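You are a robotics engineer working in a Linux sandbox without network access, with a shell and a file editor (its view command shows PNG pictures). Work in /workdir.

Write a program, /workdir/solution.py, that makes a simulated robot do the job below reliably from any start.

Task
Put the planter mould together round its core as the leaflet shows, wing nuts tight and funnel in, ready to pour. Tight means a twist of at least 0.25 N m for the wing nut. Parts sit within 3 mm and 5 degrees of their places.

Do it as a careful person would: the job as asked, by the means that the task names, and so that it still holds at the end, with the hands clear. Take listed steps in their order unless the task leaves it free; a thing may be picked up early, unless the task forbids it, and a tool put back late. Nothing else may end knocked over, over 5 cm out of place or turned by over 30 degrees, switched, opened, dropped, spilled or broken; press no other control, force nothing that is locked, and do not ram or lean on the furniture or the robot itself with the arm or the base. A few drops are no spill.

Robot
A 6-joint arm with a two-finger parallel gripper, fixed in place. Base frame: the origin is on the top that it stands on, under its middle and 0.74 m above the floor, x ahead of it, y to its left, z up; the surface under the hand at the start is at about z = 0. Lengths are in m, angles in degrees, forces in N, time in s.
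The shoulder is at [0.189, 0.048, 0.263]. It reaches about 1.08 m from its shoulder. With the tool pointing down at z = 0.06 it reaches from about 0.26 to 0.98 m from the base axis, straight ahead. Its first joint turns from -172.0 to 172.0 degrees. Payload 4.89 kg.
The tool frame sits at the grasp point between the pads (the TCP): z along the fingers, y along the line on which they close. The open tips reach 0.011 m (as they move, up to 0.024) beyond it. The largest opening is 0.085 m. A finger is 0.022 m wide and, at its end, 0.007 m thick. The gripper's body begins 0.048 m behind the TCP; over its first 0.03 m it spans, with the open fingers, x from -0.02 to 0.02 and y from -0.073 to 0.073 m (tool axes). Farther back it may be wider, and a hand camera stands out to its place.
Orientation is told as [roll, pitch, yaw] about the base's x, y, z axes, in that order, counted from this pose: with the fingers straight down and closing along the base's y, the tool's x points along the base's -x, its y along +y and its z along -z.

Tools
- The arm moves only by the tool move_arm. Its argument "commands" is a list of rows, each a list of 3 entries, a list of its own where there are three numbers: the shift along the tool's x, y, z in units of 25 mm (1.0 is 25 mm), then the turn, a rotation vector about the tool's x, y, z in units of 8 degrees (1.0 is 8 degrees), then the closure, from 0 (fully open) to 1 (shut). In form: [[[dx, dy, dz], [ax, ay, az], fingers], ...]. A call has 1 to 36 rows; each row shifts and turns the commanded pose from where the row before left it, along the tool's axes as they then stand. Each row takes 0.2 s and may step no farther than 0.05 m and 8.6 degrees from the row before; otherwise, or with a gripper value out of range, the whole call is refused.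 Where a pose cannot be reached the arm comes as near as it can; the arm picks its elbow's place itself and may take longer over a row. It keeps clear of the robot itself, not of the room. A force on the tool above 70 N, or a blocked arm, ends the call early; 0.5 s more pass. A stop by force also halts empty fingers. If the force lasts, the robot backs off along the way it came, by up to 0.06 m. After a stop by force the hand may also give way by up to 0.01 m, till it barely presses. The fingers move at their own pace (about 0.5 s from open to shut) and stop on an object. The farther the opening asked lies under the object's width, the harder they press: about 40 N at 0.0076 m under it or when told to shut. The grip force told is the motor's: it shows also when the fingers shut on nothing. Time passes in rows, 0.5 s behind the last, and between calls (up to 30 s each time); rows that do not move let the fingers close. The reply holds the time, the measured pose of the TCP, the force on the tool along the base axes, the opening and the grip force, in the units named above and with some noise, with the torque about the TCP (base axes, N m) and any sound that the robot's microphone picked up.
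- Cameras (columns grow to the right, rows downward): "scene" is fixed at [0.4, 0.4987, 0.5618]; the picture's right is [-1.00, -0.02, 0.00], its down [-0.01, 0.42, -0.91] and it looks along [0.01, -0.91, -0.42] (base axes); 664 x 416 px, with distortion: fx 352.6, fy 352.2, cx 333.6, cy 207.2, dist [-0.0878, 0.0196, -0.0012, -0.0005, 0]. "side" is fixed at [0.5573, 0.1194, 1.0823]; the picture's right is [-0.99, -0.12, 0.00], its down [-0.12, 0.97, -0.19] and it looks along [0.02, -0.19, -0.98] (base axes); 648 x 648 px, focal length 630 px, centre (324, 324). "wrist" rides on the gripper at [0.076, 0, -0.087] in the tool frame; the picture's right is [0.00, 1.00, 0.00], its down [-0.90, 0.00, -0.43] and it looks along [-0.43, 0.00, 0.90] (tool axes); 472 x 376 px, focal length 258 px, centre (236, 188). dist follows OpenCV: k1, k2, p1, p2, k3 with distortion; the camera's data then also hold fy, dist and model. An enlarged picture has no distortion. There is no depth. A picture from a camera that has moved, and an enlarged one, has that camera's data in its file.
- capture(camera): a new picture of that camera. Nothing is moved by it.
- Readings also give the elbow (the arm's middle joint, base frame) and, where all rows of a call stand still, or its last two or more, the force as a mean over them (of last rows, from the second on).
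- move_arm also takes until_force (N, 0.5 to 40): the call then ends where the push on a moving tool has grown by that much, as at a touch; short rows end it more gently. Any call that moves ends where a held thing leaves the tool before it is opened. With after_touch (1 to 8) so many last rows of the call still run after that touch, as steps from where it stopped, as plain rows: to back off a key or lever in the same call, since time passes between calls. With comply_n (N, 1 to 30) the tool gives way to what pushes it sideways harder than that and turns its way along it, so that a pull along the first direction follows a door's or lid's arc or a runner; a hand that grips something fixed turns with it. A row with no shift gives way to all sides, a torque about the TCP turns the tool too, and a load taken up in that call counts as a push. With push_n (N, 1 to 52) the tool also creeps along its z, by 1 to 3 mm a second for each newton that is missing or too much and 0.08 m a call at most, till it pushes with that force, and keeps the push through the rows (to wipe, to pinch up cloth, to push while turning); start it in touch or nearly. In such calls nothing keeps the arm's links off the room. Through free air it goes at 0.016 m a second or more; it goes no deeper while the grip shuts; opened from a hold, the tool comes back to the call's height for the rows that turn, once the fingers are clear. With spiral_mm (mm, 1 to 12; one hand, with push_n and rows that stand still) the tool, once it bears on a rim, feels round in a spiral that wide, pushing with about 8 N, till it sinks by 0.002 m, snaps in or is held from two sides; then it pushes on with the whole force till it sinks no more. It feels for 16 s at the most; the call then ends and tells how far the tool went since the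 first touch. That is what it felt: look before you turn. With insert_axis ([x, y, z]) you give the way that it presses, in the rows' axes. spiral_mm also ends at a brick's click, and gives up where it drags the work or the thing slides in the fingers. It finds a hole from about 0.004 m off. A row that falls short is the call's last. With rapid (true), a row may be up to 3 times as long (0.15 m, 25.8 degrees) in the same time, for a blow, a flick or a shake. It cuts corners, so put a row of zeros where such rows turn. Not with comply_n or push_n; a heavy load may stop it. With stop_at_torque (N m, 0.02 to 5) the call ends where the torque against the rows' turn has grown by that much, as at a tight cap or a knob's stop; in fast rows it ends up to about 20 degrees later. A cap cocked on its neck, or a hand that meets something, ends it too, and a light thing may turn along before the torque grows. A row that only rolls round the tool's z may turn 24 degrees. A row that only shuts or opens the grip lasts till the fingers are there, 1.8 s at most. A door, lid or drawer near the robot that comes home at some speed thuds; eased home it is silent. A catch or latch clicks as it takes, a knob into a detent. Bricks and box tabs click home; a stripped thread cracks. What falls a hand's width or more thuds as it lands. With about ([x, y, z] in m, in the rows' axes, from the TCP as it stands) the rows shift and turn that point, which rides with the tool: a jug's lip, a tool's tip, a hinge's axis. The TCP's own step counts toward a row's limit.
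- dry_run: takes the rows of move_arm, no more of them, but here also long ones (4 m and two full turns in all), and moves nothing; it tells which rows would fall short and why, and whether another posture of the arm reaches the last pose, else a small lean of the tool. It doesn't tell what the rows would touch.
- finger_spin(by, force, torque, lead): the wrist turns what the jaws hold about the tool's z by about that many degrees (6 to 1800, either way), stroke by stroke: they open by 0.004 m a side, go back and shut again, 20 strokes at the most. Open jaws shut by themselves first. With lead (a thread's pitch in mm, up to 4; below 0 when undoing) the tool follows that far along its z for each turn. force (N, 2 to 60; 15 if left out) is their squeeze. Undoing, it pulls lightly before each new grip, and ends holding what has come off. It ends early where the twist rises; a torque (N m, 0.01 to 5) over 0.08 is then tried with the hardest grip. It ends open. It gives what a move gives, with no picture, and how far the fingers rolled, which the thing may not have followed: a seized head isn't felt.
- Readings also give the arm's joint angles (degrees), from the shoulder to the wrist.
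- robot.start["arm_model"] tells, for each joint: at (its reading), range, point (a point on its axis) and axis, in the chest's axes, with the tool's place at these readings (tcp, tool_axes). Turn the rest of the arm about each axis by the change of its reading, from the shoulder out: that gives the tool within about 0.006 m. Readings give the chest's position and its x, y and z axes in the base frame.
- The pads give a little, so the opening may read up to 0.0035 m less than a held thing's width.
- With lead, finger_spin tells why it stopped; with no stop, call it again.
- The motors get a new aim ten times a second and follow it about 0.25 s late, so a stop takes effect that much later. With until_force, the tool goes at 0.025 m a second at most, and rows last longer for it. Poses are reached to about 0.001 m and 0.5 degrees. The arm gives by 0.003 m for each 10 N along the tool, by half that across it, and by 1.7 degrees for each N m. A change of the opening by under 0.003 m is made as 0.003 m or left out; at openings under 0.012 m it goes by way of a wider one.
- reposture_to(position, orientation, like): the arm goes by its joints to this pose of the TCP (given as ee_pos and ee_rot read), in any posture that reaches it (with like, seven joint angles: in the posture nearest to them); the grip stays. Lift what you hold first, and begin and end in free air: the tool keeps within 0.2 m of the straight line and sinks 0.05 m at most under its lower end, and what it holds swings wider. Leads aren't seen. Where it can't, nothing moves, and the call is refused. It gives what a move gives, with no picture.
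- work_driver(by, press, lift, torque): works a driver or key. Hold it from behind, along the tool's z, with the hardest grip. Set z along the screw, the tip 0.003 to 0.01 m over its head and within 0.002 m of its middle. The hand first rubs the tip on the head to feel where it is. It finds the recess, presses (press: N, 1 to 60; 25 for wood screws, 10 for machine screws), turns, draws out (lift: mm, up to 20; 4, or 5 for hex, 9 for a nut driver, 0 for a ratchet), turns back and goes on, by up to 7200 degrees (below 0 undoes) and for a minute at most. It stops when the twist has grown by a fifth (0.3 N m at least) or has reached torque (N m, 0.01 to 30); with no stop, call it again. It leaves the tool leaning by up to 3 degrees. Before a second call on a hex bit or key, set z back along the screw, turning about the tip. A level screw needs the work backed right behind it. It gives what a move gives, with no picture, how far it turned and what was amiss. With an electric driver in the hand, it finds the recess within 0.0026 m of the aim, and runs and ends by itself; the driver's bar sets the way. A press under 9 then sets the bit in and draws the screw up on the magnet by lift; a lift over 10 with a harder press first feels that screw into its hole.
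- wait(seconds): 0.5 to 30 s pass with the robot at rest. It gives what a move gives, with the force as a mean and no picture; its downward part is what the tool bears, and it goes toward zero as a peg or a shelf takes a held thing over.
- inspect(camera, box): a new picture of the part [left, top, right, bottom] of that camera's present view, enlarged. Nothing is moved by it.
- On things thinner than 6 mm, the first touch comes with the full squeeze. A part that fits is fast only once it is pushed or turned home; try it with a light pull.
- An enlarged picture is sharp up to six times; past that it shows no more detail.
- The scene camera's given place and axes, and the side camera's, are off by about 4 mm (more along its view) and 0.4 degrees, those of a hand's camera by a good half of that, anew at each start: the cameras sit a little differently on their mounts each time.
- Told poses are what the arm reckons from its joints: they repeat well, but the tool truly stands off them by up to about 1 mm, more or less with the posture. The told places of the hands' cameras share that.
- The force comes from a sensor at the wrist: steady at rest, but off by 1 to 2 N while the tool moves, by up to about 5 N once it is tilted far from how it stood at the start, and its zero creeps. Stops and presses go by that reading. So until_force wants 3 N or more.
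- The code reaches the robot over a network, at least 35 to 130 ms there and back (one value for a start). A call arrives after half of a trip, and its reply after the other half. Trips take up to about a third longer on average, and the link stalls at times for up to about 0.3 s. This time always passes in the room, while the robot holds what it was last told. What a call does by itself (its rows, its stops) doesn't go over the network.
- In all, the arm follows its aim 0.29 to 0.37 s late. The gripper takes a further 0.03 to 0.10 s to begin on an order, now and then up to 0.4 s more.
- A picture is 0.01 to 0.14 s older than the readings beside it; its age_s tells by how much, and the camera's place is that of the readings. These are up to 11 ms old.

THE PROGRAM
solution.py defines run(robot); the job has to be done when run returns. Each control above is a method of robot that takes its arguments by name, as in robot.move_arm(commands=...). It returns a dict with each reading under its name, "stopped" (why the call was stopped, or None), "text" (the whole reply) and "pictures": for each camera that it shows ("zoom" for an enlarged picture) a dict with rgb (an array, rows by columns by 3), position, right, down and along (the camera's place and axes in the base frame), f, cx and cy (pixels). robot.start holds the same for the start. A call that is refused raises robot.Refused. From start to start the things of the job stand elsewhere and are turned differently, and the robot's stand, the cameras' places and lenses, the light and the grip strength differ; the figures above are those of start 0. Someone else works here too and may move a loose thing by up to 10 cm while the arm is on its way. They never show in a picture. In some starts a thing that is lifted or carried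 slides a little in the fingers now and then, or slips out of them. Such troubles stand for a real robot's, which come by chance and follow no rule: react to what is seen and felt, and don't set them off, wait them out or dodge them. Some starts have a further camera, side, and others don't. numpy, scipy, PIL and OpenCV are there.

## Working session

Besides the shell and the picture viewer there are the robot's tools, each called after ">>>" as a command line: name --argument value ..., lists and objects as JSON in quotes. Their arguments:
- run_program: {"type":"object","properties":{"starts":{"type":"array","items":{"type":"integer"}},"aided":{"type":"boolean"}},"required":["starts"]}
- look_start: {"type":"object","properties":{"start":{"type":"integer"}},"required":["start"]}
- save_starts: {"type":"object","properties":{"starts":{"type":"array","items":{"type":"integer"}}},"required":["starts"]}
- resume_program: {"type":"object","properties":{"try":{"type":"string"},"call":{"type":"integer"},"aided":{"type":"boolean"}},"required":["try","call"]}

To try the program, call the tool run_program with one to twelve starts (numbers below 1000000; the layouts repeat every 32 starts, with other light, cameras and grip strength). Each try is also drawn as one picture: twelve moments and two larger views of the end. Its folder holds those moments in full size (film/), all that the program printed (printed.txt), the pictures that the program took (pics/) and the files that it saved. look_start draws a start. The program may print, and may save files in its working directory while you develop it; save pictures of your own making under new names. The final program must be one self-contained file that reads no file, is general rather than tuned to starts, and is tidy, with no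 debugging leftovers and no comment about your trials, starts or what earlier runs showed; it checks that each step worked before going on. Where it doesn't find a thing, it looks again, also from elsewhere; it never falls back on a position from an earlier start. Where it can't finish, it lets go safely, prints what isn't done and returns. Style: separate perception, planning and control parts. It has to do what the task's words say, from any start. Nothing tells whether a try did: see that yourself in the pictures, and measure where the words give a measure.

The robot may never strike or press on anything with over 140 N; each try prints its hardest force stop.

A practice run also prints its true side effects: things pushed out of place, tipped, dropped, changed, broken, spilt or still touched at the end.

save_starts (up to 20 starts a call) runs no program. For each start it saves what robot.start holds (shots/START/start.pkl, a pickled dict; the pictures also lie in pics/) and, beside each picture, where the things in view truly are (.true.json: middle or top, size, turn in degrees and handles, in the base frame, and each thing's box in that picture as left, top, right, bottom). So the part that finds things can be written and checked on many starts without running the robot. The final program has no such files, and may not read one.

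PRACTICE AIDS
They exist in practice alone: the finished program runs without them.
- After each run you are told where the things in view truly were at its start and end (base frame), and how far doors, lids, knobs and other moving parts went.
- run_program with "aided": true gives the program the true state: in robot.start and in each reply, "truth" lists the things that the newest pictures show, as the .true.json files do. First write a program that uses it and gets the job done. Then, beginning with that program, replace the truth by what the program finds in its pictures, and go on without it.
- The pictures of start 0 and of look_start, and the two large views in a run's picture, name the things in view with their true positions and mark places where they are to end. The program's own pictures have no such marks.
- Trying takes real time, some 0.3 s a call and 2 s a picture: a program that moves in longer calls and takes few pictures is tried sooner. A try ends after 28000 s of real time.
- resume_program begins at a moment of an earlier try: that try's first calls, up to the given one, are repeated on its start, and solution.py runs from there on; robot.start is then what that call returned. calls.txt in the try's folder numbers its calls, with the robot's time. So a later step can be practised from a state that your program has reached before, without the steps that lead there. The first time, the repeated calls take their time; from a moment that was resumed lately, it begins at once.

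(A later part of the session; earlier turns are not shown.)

```bash
cd /workdir && cat src/e3_seats.py src/f_arm.py src/g1_scout.py; cat dev/logger.py
```

```text
# ======================================================================================
# Planning: the leaflet's steps, places to look from and places to set a part down
# ======================================================================================

class Seat:
    """A part's place in the plate's frame (mm), and the height above which the part is clear of the mould."""

    def __init__(self, kind, x, height, entry, yaw=0):
        self.kind, self.entry = kind, (entry - height) * MM
        self.pose = turn("z", yaw) @ shift(x * MM, 0, height * MM)

    def goals(self, plate):
        """All poses in which the part fills this seat."""
        step, tilt = (15, 110) if self.kind is NUT else (self.kind.period or 15, 65)
        return [Stop(plate.pose @ self.pose @ turn("z", yaw), self.entry, tilt) for yaw in range(0, 360, step)]


def leaflet_steps():
    return [Seat(FOOT, 0, 17, 20),
            Seat(CORE, 0, 39, 50),
            *(Seat(SIDE, SIDE_RADIUS, 25, 99, yaw) for yaw in (45, 135, 225, 315)),
            Seat(COLLAR, 0, 73, 99),
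            Seat(BAR, 0, 107.2, 133),
            *(Seat(NUT, x, 128.2, 133) for x in (-80, 80)),
            Seat(FUNNEL, 0, 107.6, 121)]


def outlook(base, azimuth):
    """A high pose from which the camera sees a wide sector of the table."""
    return shift(*base[:2]) @ turn("z", azimuth) @ shift(0.37, 0, 0.54) @ turn("y", 4) @ TOOL_DOWN


def viewpoints(space, mount, target, distance, now, rolls=range(-165, 180, 30), used=()):
    """Free tool poses that show a target beside the fingers; best are those that are upright, near by and not used yet."""
    kinematics, found = space.kinematics, []
    for roll, lean, aside in itertools.product(rolls, (0, -20, 20, -35, 35), (0, -20, 20)):
        tool = turn("z", heading(target - kinematics.base)) @ turn("y", lean) @ turn("x", aside) @ turn("z", roll) @ TOOL_DOWN
        camera = tool @ mount
        sight = unit(camera[:3, 2] - 0.2 * camera[:3, 1])
        place = target - camera[:3, 3] - distance * sight
        tool = shift(*place[:2], max(place[2], 0.15)) @ tool
        joints = kinematics.solve(tool, margin=6.0)
        if joints is not None:
            line = target - np.linspace(0.09, distance - 0.05, 12)[:, None] * sight
            cost = angle_between(sight, -UP) + 0.5 * np.hypot(lean, aside) + 0.06 * np.abs(joints - now).sum()
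            cost += 40 * sum(angle_between(eye - target, -sight) < 16 for eye in used)
            cost += 100 * (space.tree.query(line)[0].min() < 0.02 or distance_to_links(
                line, *(column[:5] for column in kinematics.chain(joints)[1])) < 0.02)
            found.append((cost, tool, joints))
    for _, tool, joints in sorted(found, key=lambda entry: entry[0]):
        if min(space.room(joints, FULL_OPENING)) > 0.02:
            yield tool


def free_spots(floor, space, part, used):
    """A few places on the table to set a part down: far from everything, and open to the hand from many sides."""
    free = floor.inside(0.06) & ~widened(~floor.bare & ~floor.near(part.centre, part.kind.radius + 0.015), 0.02 / floor.CELL)
    spots, base, (normal, offset) = floor.cells[::8, ::8][free[::8, ::8]], space.kinematics.base, space.wall
    spots = spots[np.abs(np.linalg.norm((spots - base)[:, :2], axis=1) - 0.55) < 0.2]
    room = np.minimum(cKDTree(space.cloud[:, :2]).query(spots[:, :2])[0], offset - spots @ normal)
    rated, chosen = [], []
    for spot, free_round in zip(spots, room):
        above = shift(*spot[:2], 0.07) @ turn("z", heading(spot - base))
        if free_round > max(0.055, part.kind.radius + 0.02) and space.admits(above @ TOOL_DOWN, 0.05, 0.015):
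            sides = sum(space.admits(above @ turn(axis, lean) @ TOOL_DOWN, 0.05, 0.015) for axis in "xy" for lean in (-45, 45))
            rated.append((min(free_round, 0.14) + 0.02 * sides - 0.08 * np.linalg.norm(spot - part.centre), spot[:2]))
    for _, spot in sorted(rated, key=lambda entry: -entry[0]):
        if all(np.linalg.norm(spot - other) > 0.1 for other in chosen + used):
            chosen.append(spot)
    return chosen[:4]


# ======================================================================================
# Control: the arm and its camera
# ======================================================================================

class Mishap(Exception):
    """A step went wrong in a way that looking again and another attempt may put right."""


class Missing(Exception):
    """The job cannot go on."""


class Arm:
    """Turns tool poses into rows, and keeps the latest readings. Its aim is the pose last commanded."""

    def __init__(self, robot):
        self.robot, self.offset = robot, np.zeros(3)
        self.read(robot.start)
        self.aim, self.opening = self.pose, FULL_OPENING

    def read(self, reply):
        turned = Rotation.from_euler("xyz", reply["ee_rot"], degrees=True).as_matrix()
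        self.pose = frame(turned, self.offset + reply["ee_pos"]) @ TOOL_DOWN
        self.force, self.torque = np.array(reply["ft_force"]), np.array(reply["torque"])
        self.width, self.joints = reply["width"], np.delete(reply["joint angles"], 2)
        return reply["stopped"]

    def follow(self, poses, **options):
        """Goes through the poses, one a row; returns why the arm stopped early, or None."""
        for first in range(0, len(poses), 36):
            way = [self.aim] + poses[first:first + 36]
            closure = float(np.clip(1 - self.opening / FULL_OPENING, 0, 1))
            steps = [inverse(a) @ b for a, b in zip(way, way[1:])]
            rows = [[(s[:3, 3] / 0.025).tolist(), (np.degrees(rotation_vector(s)) / 8).tolist(), closure] for s in steps]
            try:
                reply = self.robot.move_arm(commands=rows, **options)
            except self.robot.Refused as refusal:
                raise Mishap(f"a move was refused: {refusal}")
            stopped = self.read(reply)
            if not stopped and ("out of reach" in reply["text"] or self._miss(way[-1]) > 8):
                stopped = "the arm fell short"
            if stopped:
                nearest = min((p for a, b in zip(way, way[1:]) for p in straight(a, b, 0.5 * MM, 0.5)), key=self._miss)
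                self.aim = nearest if self._miss(nearest) < 1 else self.pose
                return stopped
            self.aim = way[-1]
        return None

    def _miss(self, pose):
        return np.linalg.norm(np.divide(gap(self.pose, pose), (2.5 * MM, 2.0)))

    def go(self, *poses, step=0.02, **options):
        """Goes straight from pose to pose."""
        return self.follow([p for a, b in zip([self.aim, *poses], poses) for p in straight(a, b, step)], **options)

    def travel(self, legs):
        for leg in legs:
            self._take_stock()
            stopped = self.follow(straight(self.aim, leg[0], 0.049, 8.5) + leg[1:])
            if stopped:
                raise Mishap(f"stopped on the way: {stopped}")
        self._take_stock()

    def _take_stock(self):
        """Rows add up on the commanded pose, so a free arm that stands well off its aim has had another aim."""
        if max(np.divide(gap(self.pose, self.aim), (1.6 * MM, 0.75))) > 1:
            self.aim = self.pose

    def grip(self, opening):
        self.opening = opening
        return self.follow([self.aim])

    def settle(self, pose):
        """Steers the tool closely to a pose; returns why the arm stopped early, or None."""
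        stopped = None
        for _ in range(3):
            if not stopped and max(np.divide(gap(self.pose, pose), (0.5 * MM, 0.5))) > 1:
                stopped = self.go(self.steered(pose), step=0.01)
        return stopped

    def steered(self, pose):
        """The pose to aim at so that the tool, which stands a little off its aim, arrives at the given one."""
        return frame((pose @ inverse(self.pose) @ self.aim)[:3, :3], pose[:3, 3] + self.aim[:3, 3] - self.pose[:3, 3])


class Eyes:
    """Takes pictures with the hand's camera."""

    def __init__(self, robot, arm):
        self.robot, self.arm, self.lens = robot, arm, np.zeros(7)
        self.sample = robot.capture(camera="wrist")["pictures"]["wrist"]
        self.mount = inverse(arm.pose) @ Picture(self.sample, self.lens, np.eye(4), arm.width).told

    def align(self, tools, pictures):
        """Finds the camera's mount, and the offset between the arm's readings and the pictures' told places."""
        terms = np.vstack([np.c_[np.eye(3, 2), tool[:3, :3]] for tool in tools] + [0.1 * np.eye(2, 5)])
        places = np.concatenate([picture.told[:3, 3] - tool[:3, 3] for tool, picture in zip(tools, pictures)] + [[0, 0]])
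        x = np.linalg.lstsq(terms, places, rcond=None)[0]
        turns = Rotation.from_matrix([(inverse(tool) @ picture.told)[:3, :3] for tool, picture in zip(tools, pictures)])
        self.mount = frame(turns.mean().as_matrix(), x[2:])
        self.arm.offset[:2] += x[:2]
        self.arm.aim = shift(*x[:2]) @ self.arm.aim

    def wide(self):
        return self._picture(self.robot.capture(camera="wrist")["pictures"]["wrist"])

    def close(self, points, margin=0.012):
        """A picture enlarged on some points and their surroundings."""
        view = Picture(self.sample, self.lens, self.mount, self.arm.width)
        view.told = self.arm.pose @ self.mount
        return self.enlarged(np.clip(view.pixels(points), 0, view.size), margin * view.pixels_per_metre(points.mean(axis=0)))

    def enlarged(self, pixels, margin):
        whole = np.array(self.sample["rgb"].shape[1::-1])
        share = np.max((np.ptp(pixels, axis=0) + 2 * margin) / whole)
        if share > 0.85:
            return self.wide()
        size = np.rint(whole * max(share, 0.2))
        corner = np.clip(np.rint((pixels.min(axis=0) + pixels.max(axis=0) - size) / 2), 0, whole - size)
        reply = self.robot.inspect(camera="wrist", box=[int(v) for v in (*corner, *(corner + size))])
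        return self._picture(reply["pictures"]["zoom"])

    def _picture(self, data):
        picture = Picture(data, self.lens, self.mount, self.arm.width)
        self.arm.pose = picture.tool
        return picture


# ======================================================================================
# Control: looking for things
# ======================================================================================

class Scout:
    """Carries the camera about to keep the world up to date."""

    def __init__(self, robot):
        self.arm, self.kinematics, self.world = Arm(robot), Kinematics(robot.start), World()
        self.eyes = Eyes(robot, self.arm)
        self.used_views = []

    def space(self, but=None):
        return Space(self.kinematics, self.world.clouds(but), self.world.wall)

    def travel(self, pose, opening, load=None):
        legs = Router(self.space(), opening, load).route(self.arm.aim, pose)
        if legs is None:
            raise Mishap("no free way")
        self.arm.travel(legs)

    def go_to_see(self, target, distance, **wishes):
        """Brings a target into view; whether there is a way."""
        space = self.space()
        for pose in itertools.islice(viewpoints(space, self.eyes.mount, target, distance, self.arm.joints, **wishes), 3):
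            legs = Router(space, self.arm.opening).route(self.arm.aim, pose)
            if legs:
                try:
                    self.arm.travel(legs)
                    return True
                except Mishap as mishap:
                    print(f"Looking from elsewhere: {mishap}.")
        return False

    def survey(self):
        """Maps the table from high above, finds the leaflet, the plate and the parts, and calibrates the camera."""
        floor, base, space = self.world.floor, self.kinematics.base, self.space()
        azimuth, pictures = heading(self.arm.pose[:3, 3] - base), []
        waiting = [a for a in wrap(azimuth + 30.0 * np.arange(-5, 6)) if space.admits(outlook(base, a), FULL_OPENING, 0.01)]
        over_table = waiting
        while over_table:
            azimuth = min(over_table, key=lambda a: abs(a - azimuth))
            waiting.remove(azimuth)
            self.travel(outlook(base, azimuth), self.arm.opening)
            pictures.append(self.eyes.wide())
            floor.add_bare(pictures[-1])
            ahead = np.array([base + 0.5 * turn("z", a)[:3, 0] for a in waiting]).reshape(-1, 3)
            over_table = list(itertools.compress(waiting, floor.at(floor.inside(0), ahead)))
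        self.world.place_leaflet(pictures)
        floor.foreign = floor.inside(0.015) & ~floor.bare
        for picture in pictures:
            floor.foreign &= ~floor.cells_of(picture, hidden_by(picture, self.world.things()) & ~picture.hand_mask)
        self.sweep(0.45, lambda: False)
        self.find_plate()
        self.calibrate()
        self.world.place_leaflet(pictures)

    def calibrate(self):
        """Corrects the camera's told place by looking at the plate from several sides."""
        plate, tools, pictures = self.world.plate, [], []
        first = np.copysign(120, -self.arm.joints[5])
        for roll, distance in ((first / 2, 0.5), (first, 0.22), (0, 0.22), (-first, 0.22)):
            if self.go_to_see(plate.pose[:3, 3] + 0.04 * UP, distance, rolls=roll + np.array([-20, 0, 20])):
                tools.append(self.arm.pose)
                pictures.append(self.eyes.close(plate.points))
        plate.pose[2, 3] = 0.0
        fit = Fit([plate], pictures, leeway(4, 4, 1, 0, 0, 2), self.world.scattered,
                  lens_spread=np.r_[leeway(2.5, 2.5, 3, 0.3, 0.3, 0.3), 0.003])
        if len(pictures) < 2 or fit.score < 0.6:
            self.world.plate_lost = True
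            raise Mishap("the plate is not where it was seen")
        self.eyes.align(tools, pictures)
        self.eyes.lens += fit.lens_change
        plate.pose = fit.poses[0]

    def sweep(self, distance, done, everywhere=False):
        """Looks at whatever is unknown on the table, or at all of it, till done() holds."""
        floor, (normal, offset) = self.world.floor, self.world.wall
        x, y, _ = floor.cells.transpose(2, 0, 1)
        waiting = floor.near(self.kinematics.base, 1.12) & (floor.cells @ normal < offset)
        waiting &= (x > PLINTH.vertices[:, 0].max()) | (np.abs(y - PLINTH.vertices[:, 1].mean()) > 0.2)
        while not done():
            wanted = waiting & ((floor.inside(0.02) if everywhere else floor.occupied) | floor.frontier)
            target = floor.densest(wanted, 0.4 * distance, self.arm.pose[:3, 3])
            if target is None:
                return
            waiting &= ~floor.near(target, 0.2 * distance)
            if self.go_to_see(target, distance, used=self.used_views):
                picture = self.world.observe(self.eyes)
                sharp = ~widened(np.pad(picture.hand_mask[1:-1, 1:-1], 1, constant_values=True), 25)
                waiting &= ~(floor.cells_of(picture, sharp) & floor.near(target, 0.8 * distance))

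    def search(self, done, name):
        """Looks ever closer and more widely till done() holds."""
        for distance, everywhere in ((0.3, False), (0.42, True), (0.3, True)):
            self.sweep(distance, done, everywhere)
        if not done():
            self.world.forget_loose()
            self.sweep(0.3, done)
        if not done():
            raise Missing(f"{name} was not found")

    def find_plate(self):
        world = self.world
        if world.plate_lost and world.plate and self.go_to_see(world.plate.centre, 0.35):
            if not world.locate_mould(self.eyes.wide(), world.newest):
                world.observe(self.eyes)
        self.search(lambda: not world.plate_lost, "the plate")

    def find(self, kind, rank):
        """The best ranked loose part of a kind, as it shows from near by."""
        world = self.world
        for _ in range(8):
            self.find_plate()
            self.search(lambda: world.loose_of(kind), "a " + kind.name)
            part = min(world.loose_of(kind), key=rank)
            if not self.go_to_see(part.centre, 0.28, used=self.used_views):
                raise Mishap(f"the {kind.name} is out of sight")
            self.used_views.append(apply(self.arm.pose, self.eyes.mount[:3, 3]))
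            part = world.examine(self.eyes, part)
            if part and not world.plate_lost:
                return part
        raise Mishap(f"the {kind.name} does not show clearly")
import pickle,time,traceback,sys
from PIL import Image
np.set_printoptions(precision=2,suppress=True,linewidth=200)
LOG=open('log.txt','w'); N=[0]; T0=time.process_time(); SIM=[0.0]; CALLS=[0]
def log(*a): print('%4d %5.0f %4.0f'%(CALLS[0],SIM[0],time.process_time()-T0),*a,file=LOG,flush=True)
_print=print
def print(*a,**k):
    if 'file' in k: return _print(*a,**k)
    _print(*a); log('##',*a)
def dpose(A,B): return np.r_[(B[:3,3]-A[:3,3])*1e3,np.degrees(rotation_vector(B@inverse(A)))]
def where(p):
    r=min(range(len(p.kind.rests)),key=lambda r:angle_between(p.pose[2,:3],p.kind.rests[r][2,:3]))
    return '%s@%.0f,%.0f,%.0f y%.0f r%d'%(p.kind.name[:4],*(p.centre*1e3),heading(p.pose[:3,0]),r)
def snap(name,pic,parts,others=(),extra=None):
    im=pic.rgb.copy()
    try:
        if parts:
            P,n=visible_edges(pic,parts,others)
            if len(P):
                u=pic.pixels(P); d=pic.distance_to_edge(u,n)
                for (x,y),e in zip(np.rint(u).astype(int),d): im[y,x:x+2]=(0,255,0) if e<1.6 else (255,0,255)
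    except Exception as x: log('snap',repr(x))
    N[0]+=1; Image.fromarray(im).save('o%03d_%s.jpg'%(N[0],name),quality=88)
    pickle.dump(dict(png=cv2.imencode('.png',pic.rgb)[1],f=pic.f,centre=pic.centre,told=pic.told,tool=pic.tool,opening=pic.opening,lens=pic.lens.copy(),parts=[(p.kind.name,p.pose) for p in parts],others=[(p.kind.name,p.pose) for p in others],extra=extra),open('o%03d_%s.pkl'%(N[0],name),'wb'))
    return 'o%03d'%N[0]
FITS=[]
_Fit=Fit
class Fit(_Fit):
    def __init__(s,*a,**k):
        _Fit.__init__(s,*a,**k); FITS.append(s)
        if 'lens_spread' in k:
            log('calib %.2f'%s.score,dpose(s.parts[0].pose,s.poses[0]),s.lens_change*1e3)
_locate=locate
def locate(parts,picture,spread,others,about=None):
    FITS.clear(); before=[p.pose for p in parts]; ok=_locate(parts,picture,spread,others,about); who=sys._getframe(1).f_code.co_name.strip('_').replace('look_at_','')
    A=FITS[0].about
    log('  fit',snap(who,picture,parts,others,dict(before=before,spread=spread,about=about)),who,parts[0].kind.name[:4],'/'.join('%.2f'%f.score for f in FITS),'' if ok else 'FAIL',dpose(A,parts[0].pose@inverse(before[0])@A).round(1))
    return ok
_recognise=recognise
def recognise(picture,blob,hidden,others,kinds):
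    g,p=_recognise(picture,blob,hidden,others,kinds)
    c=picture.ground(np.argwhere(blob).mean(0)[::-1],0)
    log('  rec',snap('rec',picture,[p] if p else [],others,dict(blob=np.packbits(blob),hidden=np.packbits(hidden))),'%.2f'%g,where(p) if p else 'none at %s'%(None if c is None else (c[:2]*1e3).round()),'like %.2f'%(likeness(picture,p,hidden) or 0) if p else '')
    return g,p
def wrapm(cls,name,before=None,after=None):
    f=getattr(cls,name)
    def g(s,*a,**k):
        if before: before(s,*a,**k)
        r=f(s,*a,**k)
        if after: after(s,r,*a,**k)
        return r
    setattr(cls,name,g)
def _read(s,r,reply):
    SIM[0]=reply['time_s']; s.text=reply['text']
wrapm(Arm,'read',after=_read)
def _follow(s,r,poses,**k):
    snd=[l for l in s.text.split('\n') if 'sound' in l.lower() or 'heard' in l or 'microphone' in l]
    if r or k or snd or len(poses)==1 or len(poses)==3: log('   mv',len(poses),k or '','z%.1f'%(s.pose[2,3]*1e3),'off',dpose(s.aim,s.pose).round(1),'F',s.force.round(1),'Tz %.2f'%s.torque[2],'w%.1f'%(s.width*1e3),'q6 %.0f'%s.joints[5],'STOP '+r[:60] if r else '',*snd)
    if (r or s._miss(s.aim)>2) and not any(x in (r or '') for x in ('left the tool','torque grew','force on the tool changed')): log('   TEXT',' / '.join(l for l in s.text.split('\n') if not l.startswith(('time','ee_','ft_','torque','width','grip_','joint','chest','elbow')))[:400],'q',s.joints.round(),'want',(poses[-1][:3,3]*1e3).round()); pickle.dump(dict(poses=poses,pose=s.pose,joints=s.joints),open('stop%03d.pkl'%CALLS[0],'wb'))
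wrapm(Arm,'follow',after=_follow)
def _obs(s,pic,*a,**k):
    log(' observed',snap('wide',pic,s.things(),(),dict(foreign=np.packbits(s.floor.foreign),bare=np.packbits(s.floor.bare))),'eye',(pic.eye*1e3).round(),'lost' if s.plate_lost else '','foreign',s.floor.occupied.sum(),'|',', '.join(where(p) for p in s.loose))
wrapm(World,'observe',after=_obs)
wrapm(World,'place_leaflet',after=lambda s,r,pics: log('leaflet',where(s.leaflet) if s.leaflet else None,'wall %.1f %.3f'%(heading(s.wall[0]),s.wall[1]),[snap('survey',p,s.things()) for p in pics] if not s.plate else ''))
wrapm(Scout,'go_to_see',after=lambda s,r,t,d,**k: log(' see',(t*1e3).round(),d,r,'tilt %.0f'%angle_between(s.arm.pose[:3,2],-UP)))
wrapm(Scout,'sweep',before=lambda s,d,done,everywhere=False: None if done() else log('sweep',d,everywhere))
wrapm(Eyes,'align',after=lambda s,r,*a: log('align',s.arm.offset*1e3,s.mount[:3,3]*1e3))
wrapm(Job,'advance',before=lambda s,seat: log('== ADVANCE',seat.kind.name))
def _plan(s,r):
    if r is None:
        log(' plan NONE',s.effort); pickle.dump(dict(cloud=s.space.cloud,wall=s.space.wall,pose=s.start.pose,kind=s.start.grasps[0].kind.name if s.start.grasps else None,goals=[(g.pose,g.entry,g.tilt) for g in s.goals],spots=[t.pose[:2,3] for t in s.stages[::12][:3]]),open('plan%03d.pkl'%N[0],'wb'))
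    else: log(' plan width %.0f slant %.0f tilt %.0f>%.0f'%(r[0].pinch.width*1e3,r[0].slant,*(angle_between((x.pose@r[0].tool)[:3,2],-UP) for x in (s.start,r[1]))),'final' if r[1].grasps is None else 'stage '+where(Part(r[0].kind,r[1].pose)),'effort',s.effort)
wrapm(Planner,'first_transfer',after=_plan)
def _route(s,r,a,b):
    if r is None:
        log(' NO ROUTE',(a[:3,3]*1e3).round(),(b[:3,3]*1e3).round(),getattr(s,'ends',None) and [round(e[1]*1e3,1) for e in s.ends]); pickle.dump(dict(cloud=s.space.cloud,wall=s.space.wall,a=a,b=b,opening=s.opening,load=s.load),open('route%03d.pkl'%CALLS[0],'wb'))
wrapm(Router,'route',after=_route)
wrapm(Hand,'_lower',after=lambda s,r,seat,goal,h,f: log('  lowered',f,dpose(goal,s.part.pose).round(1)))
def _nutlook(s,r,seat):
    f=max(FITS[-6:],key=lambda f:f.score); log('  nut',snap('nut',f.pictures[0],[Part(NUT,f.poses[0])],s.world.things()),sorted(round(f.score,2) for f in FITS[-6:])[::-2].__repr__().replace('np.float64',''),dpose(seat.pose,r@turn('z',-heading(r[:3,0]))).round(1))
wrapm(NutDriver,'_look',after=_nutlook)
wrapm(NutDriver,'_pull_tight',after=lambda s,r,idle: log('  TIGHT',r,'%.2f'%(s.arm.torque[2]-idle)))
class Counting:
    def __init__(s,r): s.r=r; s.start=r.start; s.Refused=r.Refused
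    def __getattr__(s,n):
        def f(**k):
            CALLS[0]+=1; return getattr(s.r,n)(**k)
        return f
_run=run
def run(robot):
    try: _run(Counting(robot))
    except Exception:
        log(traceback.format_exc()); _print('CRASH',traceback.format_exc()[-300:])
    log('end')
```

View /workdir/start0/pics/000_scene.png

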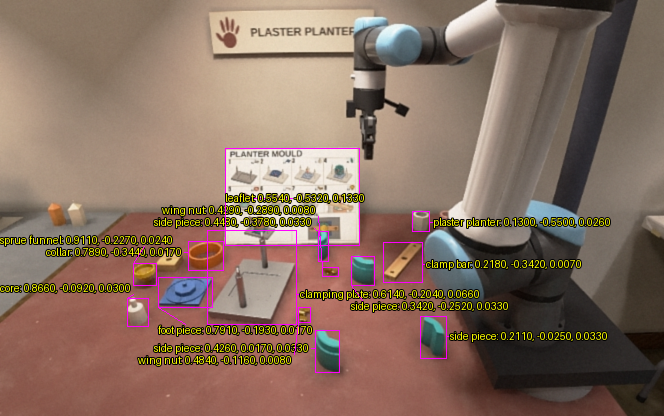

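```bash
cd /workdir && cat ctx.sh lg.sh mont.py slips.py; for s in 14 15 16 17 18 19 20 21 22 23 24 25; do echo "--- $s"; grep '##' runs/021_start$s/log.txt | cut -c1-130; done
```

```text
#!/bin/bash
# ctx.sh run nth before [after] [width]: log lines before the nth '##'
n=$(grep -n "##" runs/$1/log.txt | sed -n "$2p" | cut -d: -f1)
sed -n "$((n-$3)),$((n+${4:-0}))p" runs/$1/log.txt | sed -E "s/^ *([0-9]+) +[0-9]+ +[0-9]+/\1/; s/ +/ /g; s/\| .*//; s/stopped in row//; s/the force on the tool changed.*/touch/; s/\{'stop_at_torque': 0.15\}/T/; s/\{'until_force': ([0-9]+)\}/U\1/; s/off //; s/Trying again: //" | cut -c1-${5:-130}
#!/bin/bash
# lg.sh run from to [width]: log lines by call number
awk -v a=$2 -v b=$3 '$1>=a && $1<=b' runs/$1/log.txt | sed -E 's/ +/ /g; s/\| .*//; s/stopped in row//; s/the force on the tool changed.*/touch/' | cut -c1-${4:-170}
import sys,pickle,numpy as np
from PIL import Image
def mont(ims,cols,out='/workdir/v.png',scale=1):
    ims=[Image.fromarray(i) if isinstance(i,np.ndarray) else i for i in ims]
    w=int(max(i.size[0] for i in ims)*scale);h=int(max(i.size[1] for i in ims)*scale)
    M=Image.new('RGB',(w*cols,h*((len(ims)+cols-1)//cols)))
    for k,i in enumerate(ims): M.paste(i.resize((int(i.size[0]*scale),int(i.size[1]*scale)),Image.LANCZOS),((k%cols)*w,(k//cols)*h))
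    M.save(out)
if __name__=='__main__':
    ims=[pickle.load(open(f,'rb'))['rgb'] if f.endswith('pkl') else Image.open(f).convert('RGB') for f in sys.argv[3:]]
    mont(ims,int(sys.argv[1]),scale=float(sys.argv[2]))
import re,glob,sys
for f in sorted(sum((glob.glob(f'runs/{r}_start*/log.txt') for r in sys.argv[1:]),[])):
    L=open(f).read().split('\n'); kind=None; plan=''; tp=0; out=[]
    for i,l in enumerate(L):
        if 'ADVANCE' in l: kind=l.split('ADVANCE ')[1][:4]
        if ' plan width' in l: plan=re.search(r'width (\d+)',l)[1]
        if re.search(r'fit o\d+ pick',l): tp=i
        m=re.search(r'held (\w+) (\S+) (FAIL)? *\[(.*)\]',l)
        if m:
            v=[float(x) for x in m[4].split()]
            if max(map(abs,v[:3]))>2.5 or max(map(abs,v[3:]))>4 or m[3]: out.append(f'slide {kind} w{plan} {m[2]} {v}')
        if '##' in l and ('left the tool' in l or 'slipped' in l):
            nxt=' '.join(x for x in L[i+1:i+12] if ' rec ' in x and kind in x or 'confirm' in x)
            r=re.findall(r'(\d\.\d\d) \w+@(\S+ y\S+ r\d)',nxt)
            out.append(f"DROP {kind} w{plan} call {l.split()[0]} {re.search(r'z[0-9.]+',L[i-1])[0] if re.search(r'z[0-9.]+',L[i-1]) else ''} lines since pick {i-tp} {'CONFIRM' if 'confirm' in nxt else ''} {r[:1]}")
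    for o in out: print(f.split('/')[1],o)
--- 14
  99   143   34 ## Trying again: the core is not where it was seen.
 536   875   73 ## The mould is assembled, the wing nuts are tight and the funnel is in.
--- 15
 508   820   62 ## The mould is assembled, the wing nuts are tight and the funnel is in.
--- 16
  63    92   26 ## Trying again: the foot piece lies otherwise than planned for.
 176   255   41 ## Trying again: stopped on the way: stopped in row 13: the held thing left the tool; the commanded pose is now th
 185   266   42 ## Trying again: the side piece does not sit in its place.
 187   269   43 ## Trying again: there is no way to take the side piece.
 193   273   49 ## Trying again: there is no way to take the side piece.
 197   285   54 ## Trying again: there is no way to take the side piece.
 199   294   55 ## Trying again: there is no way to take the side piece.
 201   301   55 ## Trying again: there is no way to take the side piece.
 205   305   60 ## Trying again: there is no way to take the side piece.
 209   311   64 ## Trying again: there is no way to take the side piece.
 211   319   65 ## Trying again: there is no way to take the side piece.
 492   777   98 ## Trying again: the wing nut slipped out of the fingers.
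 602   960  102 ## The mould is assembled, the wing nuts are tight and the funnel is in.
--- 17
  93   134   31 ## Trying again: the core is not where it was seen.
 449   656   73 ## Trying again: the wing nut lies otherwise than planned for.
 597   925   97 ## Trying again: the funnel does not sit in its place.
 616   954   99 ## Trying again: the mould is not where it was seen.
 654  1000  105 ## The mould is assembled, the wing nuts are tight and the funnel is in.
--- 18
  85   129   33 ## Trying again: stopped on the way: stopped in row 1: the held thing left the tool; the commanded pose is now the
 105   156   35 ## Trying again: the foot piece slipped out of the fingers.
 550   840   76 ## The mould is assembled, the wing nuts are tight and the funnel is in.
--- 19
 106   159   31 ## Trying again: the side piece slipped out of the fingers.
 145   225   37 ## Trying again: stopped on the way: stopped in row 17: the held thing left the tool; the commanded pose is now th
 183   278   42 ## Trying again: stopped on the way: stopped in row 14: the held thing left the tool; the commanded pose is now th
 516   825   88 ## Trying again: no free way.
 516   825   99 ## Trying again: no free way.
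 516   825  110 ## Trying again: no free way.
 516   825  121 ## Trying again: no free way.
 516   825  131 ## Trying again: no free way.
 516   825  142 ## Trying again: no free way.
 516   825  153 ## Trying again: no free way.
 516   825  164 ## Trying again: no free way.
 516   825  175 ## Trying again: no free way.
 516   825  186 ## Trying again: no free way.
 516   825  197 ## Trying again: no free way.
 516   825  208 ## Trying again: no free way.
 516   825  219 ## Trying again: no free way.
 516   825  230 ## Trying again: no free way.
 516   825  230 ## Stopped: too many attempts failed. Not in place: wing nut, funnel.
--- 20
 251   389   50 ## Trying again: the wing nut lies otherwise than planned for.
 503   819   62 ## The mould is assembled, the wing nuts are tight and the funnel is in.
--- 21
 507   852   65 ## The mould is assembled, the wing nuts are tight and the funnel is in.
--- 22
 164   239   35 ## Trying again: the side piece slipped out of the fingers.
 173   250   36 ## Trying again: the side piece does not sit in its place.
 183   266   39 ## Trying again: there is no way to take the side piece.
 212   315   44 ## Trying again: stopped on the way: stopped in row 2: the held thing left the tool; the commanded pose is now the
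 265   387   52 ## Trying again: there is no way to take the side piece.
 268   393   53 ## Trying again: there is no way to take the side piece.
 271   397   54 ## Trying again: there is no way to take the side piece.
 274   401   56 ## Trying again: there is no way to take the side piece.
 278   404   60 ## Trying again: there is no way to take the side piece.
 282   415   62 ## Trying again: there is no way to take the side piece.
 285   419   64 ## Trying again: there is no way to take the side piece.
 288   423   65 ## Trying again: there is no way to take the side piece.
 291   430   66 ## Trying again: there is no way to take the side piece.
 296   434   68 ## Trying again: there is no way to take the side piece.
 302   440   69 ## Trying again: there is no way to take the side piece.
 305   445   71 ## Trying again: there is no way to take the side piece.
 308   451   72 ## Trying again: there is no way to take the side piece.
 311   454   74 ## Trying again: there is no way to take the side piece.
 311   454   74 ## Stopped: too many attempts failed. Not in place: side piece, collar, clamp bar, wing nut, wing nut, funnel.
--- 23
 390   622   74 ## Trying again: the wing nut has slid too far in the fingers.
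 535   879   96 ## The mould is assembled, the wing nuts are tight and the funnel is in.
--- 24
  82   133   29 ## Trying again: the core is not where it was seen.
 542   868   70 ## The mould is assembled, the wing nuts are tight and the funnel is in.
--- 25
 512   801   71 ## The mould is assembled, the wing nuts are tight and the funnel is in.
```

```bash
cd /workdir && bash ctx.sh 021_start17 3 22 32 150
```

```text
574 rec o165 0.94 funn@837,-198,24 y0 r0 like 0.98
574 observed o166 eye [ 765. -200. 295.] foreign 251 
574 plan width 52 slant 0 tilt 0>0 final effort 19
576 fit o167 pick funn 0.98 [0.2 0.4 0.1 0. 0. 0. ]
577 mv 7 U8 z73.4 [-0.1 -0.2 -0.7 0.1 0. -0. ] F [ 1. -0.7 0.2] Tz 0.01 w70.4 q6 6 
578 mv 5 U8 z54.5 [-0.1 0.1 -0.3 0.2 -0. 0. ] F [ 0.6 -0.8 0.7] Tz 0.01 w70.4 q6 6 
579 mv 1 z54.9 [-0.1 0.1 0.1 0.2 -0. 0. ] F [ 0.1 -0.4 3.2] Tz 0.00 w50.4 q6 6 
583 fit o168 held funn 0.96 [ 0.3 0.3 -0.2 -0. 0.2 -0. ]
584 fit o169 locate_mould plat 0.82/0.85 [ 0.6 0.3 0.2 0. 0. -0. ]
585 mv 1 z183.6 [-0. -0.2 -0.5 0.1 0.1 -0. ] F [ 0.8 -0.5 0.1] Tz 0.01 w50.4 q6 58 
586 mv 1 z183.5 [-0.6 0.4 -0.8 0.2 -0.1 -0. ] F [ 0.6 -0.6 0.4] Tz 0.01 w50.4 q6 58 
587 mv 1 z183.6 [-1. -0.3 -1. -0.1 -0.1 -0. ] F [ 0.7 -0.6 0.3] Tz 0.00 w50.4 q6 58 
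588 mv 12 U8 z162.5 [-0.8 0.1 1.6 -0.1 0.1 0. ] F [-0.9 0.2 6.6] Tz -0.01 w50.4 q6 58 
588 lowered 8 [0. 0.5 0.1 0.1 0.2 0. ]
589 mv 1 z162.4 [-0.8 0.1 1.5 0. 0.1 0. ] F [ 0.5 -0.7 0.1] Tz 0.01 w69.6 q6 58 
591 fit o170 confirm funn 0.98 [-0.1 -0.1 0.5 -0.5 0.2 -0. ]
592 see [ 552. -235. 132.] 0.2 True tilt 0
593 fit o171 locate_mould plat 0.82/0.83 [ 0.3 -0.7 0.2 0. 0. -0.1]
594 fit o172 confirm funn 0.97 [-0.5 0.6 0.6 -0.4 0.1 0. ]
595 see [ 552. -236. 132.] 0.2 True tilt 0
596 fit o173 locate_mould plat 0.75/0.78 [ 1.5 -2.7 0.6 0. 0. -0.1]
597 fit o174 confirm funn 0.92 [-2.3 2.9 0.4 0.3 0.2 -0. ]
597 ## the funnel does not sit in its place.
597 == ADVANCE funnel
598 see [ 551. -235. 133.] 0.28 True tilt 20
599 fit o175 examine funn 0.93 [ 0.5 0.2 1.1 -0.5 -0.2 -0.2]
599 plan width 52 slant 0 tilt 0>0 final effort 15
601 fit o176 pick funn 0.95 [ 0.4 0.9 -0.9 -0. 0. -0. ]
602 mv 8 U8 z181.4 [-0.3 0.9 -1.3 0.1 0.1 -0.2] F [ 0. -0.4 0.7] Tz 0.01 w69.6 q6 58 
602 TEXT q [-40. 17. 112. 129. 90. 58.] want [ 552. -234. 183.]
603 mv 5 U8 z163.7 [-0.2 0.4 -0.4 0.2 0.3 -0.3] F [ 0.1 -0.8 0.7] Tz 0.01 w69.6 q6 58 
603 TEXT q [-40. 19. 113. 131. 90. 58.] want [ 552. -235. 164.]
604 mv 1 z163.8 [-0.6 0.5 -0.3 0. 0.2 -0. ] F [-0.2 -0.3 3.4] Tz 0.00 w50.4 q6 58 
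604 TEXT mean force: [-0.15, -0.32, 2.5] q [-40. 19. 113. 132. 90. 58.] want [ 552. -235. 164.]
605 TEXT q [-40. 16. 112. 128. 90. 58.] want [ 552. -235. 189.]
606 mv 1 z185.0 [ 0.2 -0.1 0.4 -0.2 -0.1 0.1] F [0.1 0.6 0.1] Tz 0.01 w50.4 q6 58 
607 fit o177 held funn 0.93 [-0.2 0.1 -0.9 -0.8 -0.5 0. ]
608 fit o178 locate_mould plat 0.58/0.74 [ 4.6 -4. 2.7 0. 0. 0.1]
609 mv 3 z187.8 [ 0. -0.4 0.2 -0.1 -0.1 -0.1] F [ 0.5 0. -0.3] Tz 0.00 w50.4 q6 58 
610 mv 3 z187.8 [ 0.1 -0.4 -0.2 0. -0.3 0.1] F [ 0.4 0.1 -0.1] Tz -0.01 w50.4 q6 57 
611 mv 3 z188.6 [ 0.2 -0.2 0.2 -0.2 -0.3 -0.2] F [ 0.1 -0.2 -0.4] Tz 0.00 w50.4 q6 58 
612 mv 13 U8 z177.7 [ 0.1 0.1 0.1 -0.4 -0.2 0.2] F [ 0.7 -0.5 0.9] Tz 0.01 w50.4 q6 57 STOP  10: touch
612 lowered 8 [-0.1 0.2 10.9 -0.3 0.1 0.2]
613 mv 3 z188.0 [-0.1 0.3 -0.1 0.1 0.1 0.4] F [ 0.7 -0.7 -0.1] Tz -0.01 w50.4 q6 57 
614 mv 1 z188.0 [-0.5 0.2 -0.2 0.2 -0.2 0.2] F [ 0.7 -0.6 -0.5] Tz -0.01 w50.4 q6 58 
615 fit o179 held funn 0.93 [-0. 0. 0. 0. 0. 0.]
616 fit o180 locate_mould plat 0.10/0.49 FAIL [0. 0. 0. 0. 0. 0.]
616 ## the mould is not where it was seen.
617 mv 1 z205.7 [-0.2 0.1 -0.1 0.2 -0.2 0.2] F [ 0.3 -0.7 -0.3] Tz 0.00 w50.4 q6 58 
618 mv 1 z204.2 [ 0.2 0.3 0.1 0.1 -0.2 0.3] F [ 0.7 -1.2 -0.1] Tz -0.01 w50.4 q6 58 
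619 mv 11 U5 z175.4 [-0.3 -0.1 -0.1 0.1 -0.1 0.3] F [ 0.2 -0.5 1.4] Tz 0.00 w50.4 q6 58 STOP  10: touch
620 mv 1 z175.3 [-0.3 0. -0.2 0.1 -0.1 0.3] F [ 0.8 -0.5 0.5] Tz 0.01 w69.6 q6 58 
621 == ADVANCE funnel
622 see [ 558. -242. 70.] 0.35 True tilt 20
623 fit o181 locate_mould plat 0.14/0.29 FAIL [0. 0. 0. 0. 0. 0.]
```

```bash
cd /workdir && bash ctx.sh 021_start18 1 12 30 150
```

```text
73 mv 7 U5 z36.4 [-0.2 -0. 0.2 -0. 0.1 0.1] F [0.6 2.2 1.2] Tz 0.05 w50.1 q6 -47 STOP  7: touch
74 mv 1 z36.3 [-0.2 -0. 0.1 -0. 0.1 0.1] F [0.5 1.4 0.6] Tz 0.04 w64.4 q6 -47 
75 == ADVANCE foot piece
76 see [ -20. -700. 16.] 0.28 True tilt 20
78 rec o044 0.90 foot@-20,-701,16 y60 r0 like 0.99
78 observed o045 eye [ 12. -685. 294.] foreign 331 
78 plan width 50 slant 0 tilt 0>0 final effort 26
80 fit o046 pick foot 0.82/0.82 [ 0.2 -0.3 0.2 0. 0. -0. ]
81 mv 7 U8 z52.6 [-0.3 0.3 0.1 -0.1 0.1 0. ] F [0.5 0.1 0.3] Tz 0.00 w64.4 q6 -55 
82 mv 6 U8 z32.7 [ 0. -0.3 0.2 -0.1 0.2 0. ] F [-0.1 0.2 0. ] Tz -0.01 w64.4 q6 -55 
83 mv 1 z32.4 [ 0. -0.2 -0.1 -0.1 0.2 0.1] F [-0.1 0.7 0.4] Tz 0.03 w50.1 q6 -55 
85 mv 6 z61.2 [-0.8 0.2 0.1 -0.1 0.1 0.2] F [-0.3 0.4 -0.4] Tz 0.00 w0.0 q6 -55 STOP  1: the held thing left the tool; the commande
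85 ## stopped on the way:  1: the held thing left the tool; the commanded pose is now the measured one.
85 == ADVANCE foot piece
86 see [ -18. -699. 16.] 0.28 True tilt 20
88 rec o047 0.96 foot@-21,-701,16 y61 r0 like 0.99
88 observed o048 eye [ -72. -740. 289.] foreign 331 
88 plan width 50 slant 0 tilt 0>0 final effort 25
90 fit o049 pick foot 0.87 [-0.1 0.5 0.2 0. 0. -0. ]
91 mv 7 U8 z53.0 [-0.5 0.2 0.4 -0. 0.5 0.3] F [-0.5 0.2 0.3] Tz 0.00 w64.4 q6 124 
92 mv 6 U8 z32.2 [-0.9 0. 0.1 -0. 0.2 0.3] F [-0.3 -0.2 0.2] Tz 0.00 w64.4 q6 124 
93 mv 1 z32.4 [-0.8 0. 0.3 -0. 0.2 0.2] F [0.3 0.4 0.6] Tz -0.03 w50.1 q6 124 
97 fit o050 held foot 0.85 [-0.1 -0.3 0.3 0.1 0.1 -0.1]
98 fit o051 locate_mould plat 0.99 [ 0.3 -0. -0. 0. 0. 0.1]
100 fit o052 held foot 0.86 [ 0. -0.1 0.1 -0.1 -0.1 -0. ]
101 fit o053 locate_mould plat 0.96 [-0.4 -0. 0.2 0. 0. -0.1]
102 mv 1 z61.3 [ 0.2 -0.8 1.3 0.1 -0.2 -0.3] F [ 0.1 0.1 -0.9] Tz 0.01 w50.1 q6 159 
103 mv 1 z60.5 [ 0.2 -0. 1. 0. -0.5 -0.3] F [-0.2 0.1 -1.2] Tz 0.00 w50.1 q6 159 
104 mv 1 z61.0 [ 0.6 0.5 1.1 -0.2 -0.1 -0.4] F [ 1.2 -0.2 0.8] Tz 0.00 w43.9 q6 159 
105 mv 7 U8 z63.4 [0. 0. 0. 0. 0. 0.] F [ 0.3 -0.9 3.2] Tz 0.06 w10.0 q6 159 STOP  1: the held thing left the tool; the commande
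105 ## the foot piece slipped out of the fingers.
106 mv 1 z63.4 [ 0. -0.1 0. -0. 0.1 -0. ] F [-0.3 -0.2 0. ] Tz 0.00 w64.0 q6 159 
107 == ADVANCE foot piece
108 fit o054 confirm foot 0.89 [-0.2 -0.3 -0.5 -0.1 -0.1 -0.1]
108 == ADVANCE core
109 see [337. -18. 30.] 0.28 True tilt 0
110 fit o055 observe funn 0.00/0.00 FAIL [0. 0. 0. 0. 0. 0.]
111 rec o056 0.15 wing@349,-95,8 y-3 r2 like 0.51
112 rec o057 0.18 core@119,-19,17 y-177 r1 like 0.65
113 rec o058 0.00 none at [ 122. -142.] 
114 rec o059 0.89 core@338,-17,30 y0 r0 like 0.96
114 observed o060 eye [405. -42. 301.] foreign 560 
114 plan width 12 slant 5 tilt 5>5 final effort 17
```

```bash
cd /workdir && python3 mont.py 3 1 runs/021_start17/o{169,171,173,178,180,181}_*.jpg; bash lg.sh 021_start17 622 660 130
```

```text
 622 964 99 see [ 558. -242. 70.] 0.35 True tilt 20
 623 964 99 fit o181 locate_mould plat 0.14/0.29 FAIL [0. 0. 0. 0. 0. 0.]
 625 964 100 rec o182 0.54 plat@551,-236,66 y7 r0 like 0.77
 625 964 100 fit o183 locate_mould plat 0.84/0.84 [ 0. -0.1 0.1 0. 0. 0.1]
 626 964 103 rec o184 0.28 core@89,46,17 y-166 r1 like 0.83
 627 964 103 rec o185 0.00 none at [ 127. -542.] 
 628 964 103 rec o186 0.00 none at [ 64. -309.] 
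 628 964 103 observed o187 eye [ 717. -225. 381.] foreign 849 
 629 971 103 see [ 552. -235. 144.] 0.28 True tilt 28
 630 971 104 fit o188 examine funn 0.96 [ -0.6 -1.1 -10.3 0.9 0.6 -0.4]
 630 971 104 plan width 52 slant 0 tilt 0>0 final effort 18
 632 974 104 fit o189 pick funn 0.95 [ 0.2 1.9 0. -0. 0. 0. ]
 633 976 104 mv 8 {'until_force': 8} z183.9 off [ 0.5 -0.4 0.7 -0.2 0.1 0.1] F [ 0.7 -0.9 0.5] Tz 0.02 w69.6 q6 88 
 633 976 104 TEXT q [-40. 17. 112. 128. 90. 88.] want [ 552. -234. 183.]
 634 978 104 mv 6 {'until_force': 8} z163.3 off [-0.2 -0.4 0.8 0.1 0. 0.1] F [ 0.8 -0.6 0.5] Tz 0.01 w69.6 q6 88 
 634 978 104 TEXT q [-40. 19. 113. 132. 90. 88.] want [ 551. -234. 163.]
 635 980 104 mv 1 z163.5 off [-0.3 -0.3 1. 0.1 0. 0.1] F [ 0.6 -0.5 0.8] Tz 0.01 w50.4 q6 88 
 635 980 104 TEXT mean force: [0.49, -0.66, 1.12] q [-40. 18. 113. 131. 90. 88.] want [ 551. -234. 163.]
 636 982 104 TEXT q [-40. 16. 112. 128. 90. 88.] want [ 551. -234. 188.]
 637 983 104 mv 1 z183.4 off [ 0. -0.1 0.2 0. -0.1 -0.1] F [ 0.4 -0.7 0.4] Tz 0.00 w50.4 q6 88 
 638 983 104 fit o190 held funn 0.94 [-0.4 0.4 -1.5 -0.7 0.2 -0. ]
 639 983 105 fit o191 locate_mould plat 0.79/0.79 [ 0.1 1. -0.1 0. 0. 0.1]
 640 984 105 mv 1 z184.3 off [-0.2 0.2 0.1 -0.4 -0.1 0. ] F [ 0.4 -0.5 0.2] Tz -0.01 w50.4 q6 87 
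 641 985 105 mv 1 z184.3 off [-0.2 0.7 -0.2 -0. -0.1 0.1] F [ 0.4 -0.7 0. ] Tz 0.00 w50.4 q6 87 
 642 986 105 mv 1 z184.8 off [-0.1 -0. -0. -0.3 -0.2 0.2] F [ 0.5 -0.8 -0.1] Tz -0.02 w50.4 q6 87 
 643 988 105 mv 13 {'until_force': 8} z175.2 off [ 0.2 0.3 0.1 -0.3 -0.3 0.2] F [0.9 0.6 0.6] Tz 0.02 w50.4 q6 87 STOP  8: touch
 643 988 105 lowered 8 [ 0.5 -0.3 12. -0.2 -0.1 0.1]
 645 991 105 mv 1 z185.1 off [ 0.3 -0.4 0.5 -0.2 -0.2 -0.2] F [ 0.3 -0.7 -0.8] Tz -0.02 w50.4 q6 87 
 646 991 105 fit o192 held funn 0.95 [ 0. 0. 0. -0. -0. -0.]
 647 991 105 fit o193 locate_mould plat 0.82/0.82 [-0.1 0.1 0.1 0. 0. -0. ]
 648 992 105 mv 1 z184.8 off [ 0.1 0. 0.9 0.2 -0. -0.1] F [ 0.7 -0.6 -0.5] Tz 0.00 w50.4 q6 87 
 649 993 105 mv 1 z184.1 off [ 0.4 -0.2 0.3 -0. -0.2 0. ] F [ 0.5 -0.5 -0.5] Tz 0.00 w50.4 q6 87 
 650 994 105 mv 1 z185.0 off [-0. 0.1 0.6 -0.2 -0.3 0.1] F [ 0.5 -1. -0.2] Tz 0.01 w50.4 q6 87 
 651 997 105 mv 13 {'until_force': 15} z163.6 off [ 0.4 0.2 3.4 -0.3 -0.2 -0.1] F [-1.2 1.5 7.8] Tz 0.00 w50.4 q6 87 
 651 997 105 lowered 15 [ 0.3 -0. 0.3 -0.1 0.1 -0.3]
 652 999 105 mv 1 z163.6 off [ 0.4 0.2 3.4 -0.3 -0.2 -0.1] F [ 0.8 -0.8 0.2] Tz 0.02 w69.6 q6 87 
 654 1000 105 fit o194 confirm funn 0.97 [-0. -0.1 0.1 -0.3 0.2 -0. ]
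 654 1000 105 ## The mould is assembled, the wing nuts are tight and the funnel is in.
 655 1004 105 see [ 551. -235. 67.] 0.45 True tilt 20
 655 1004 105 end
```

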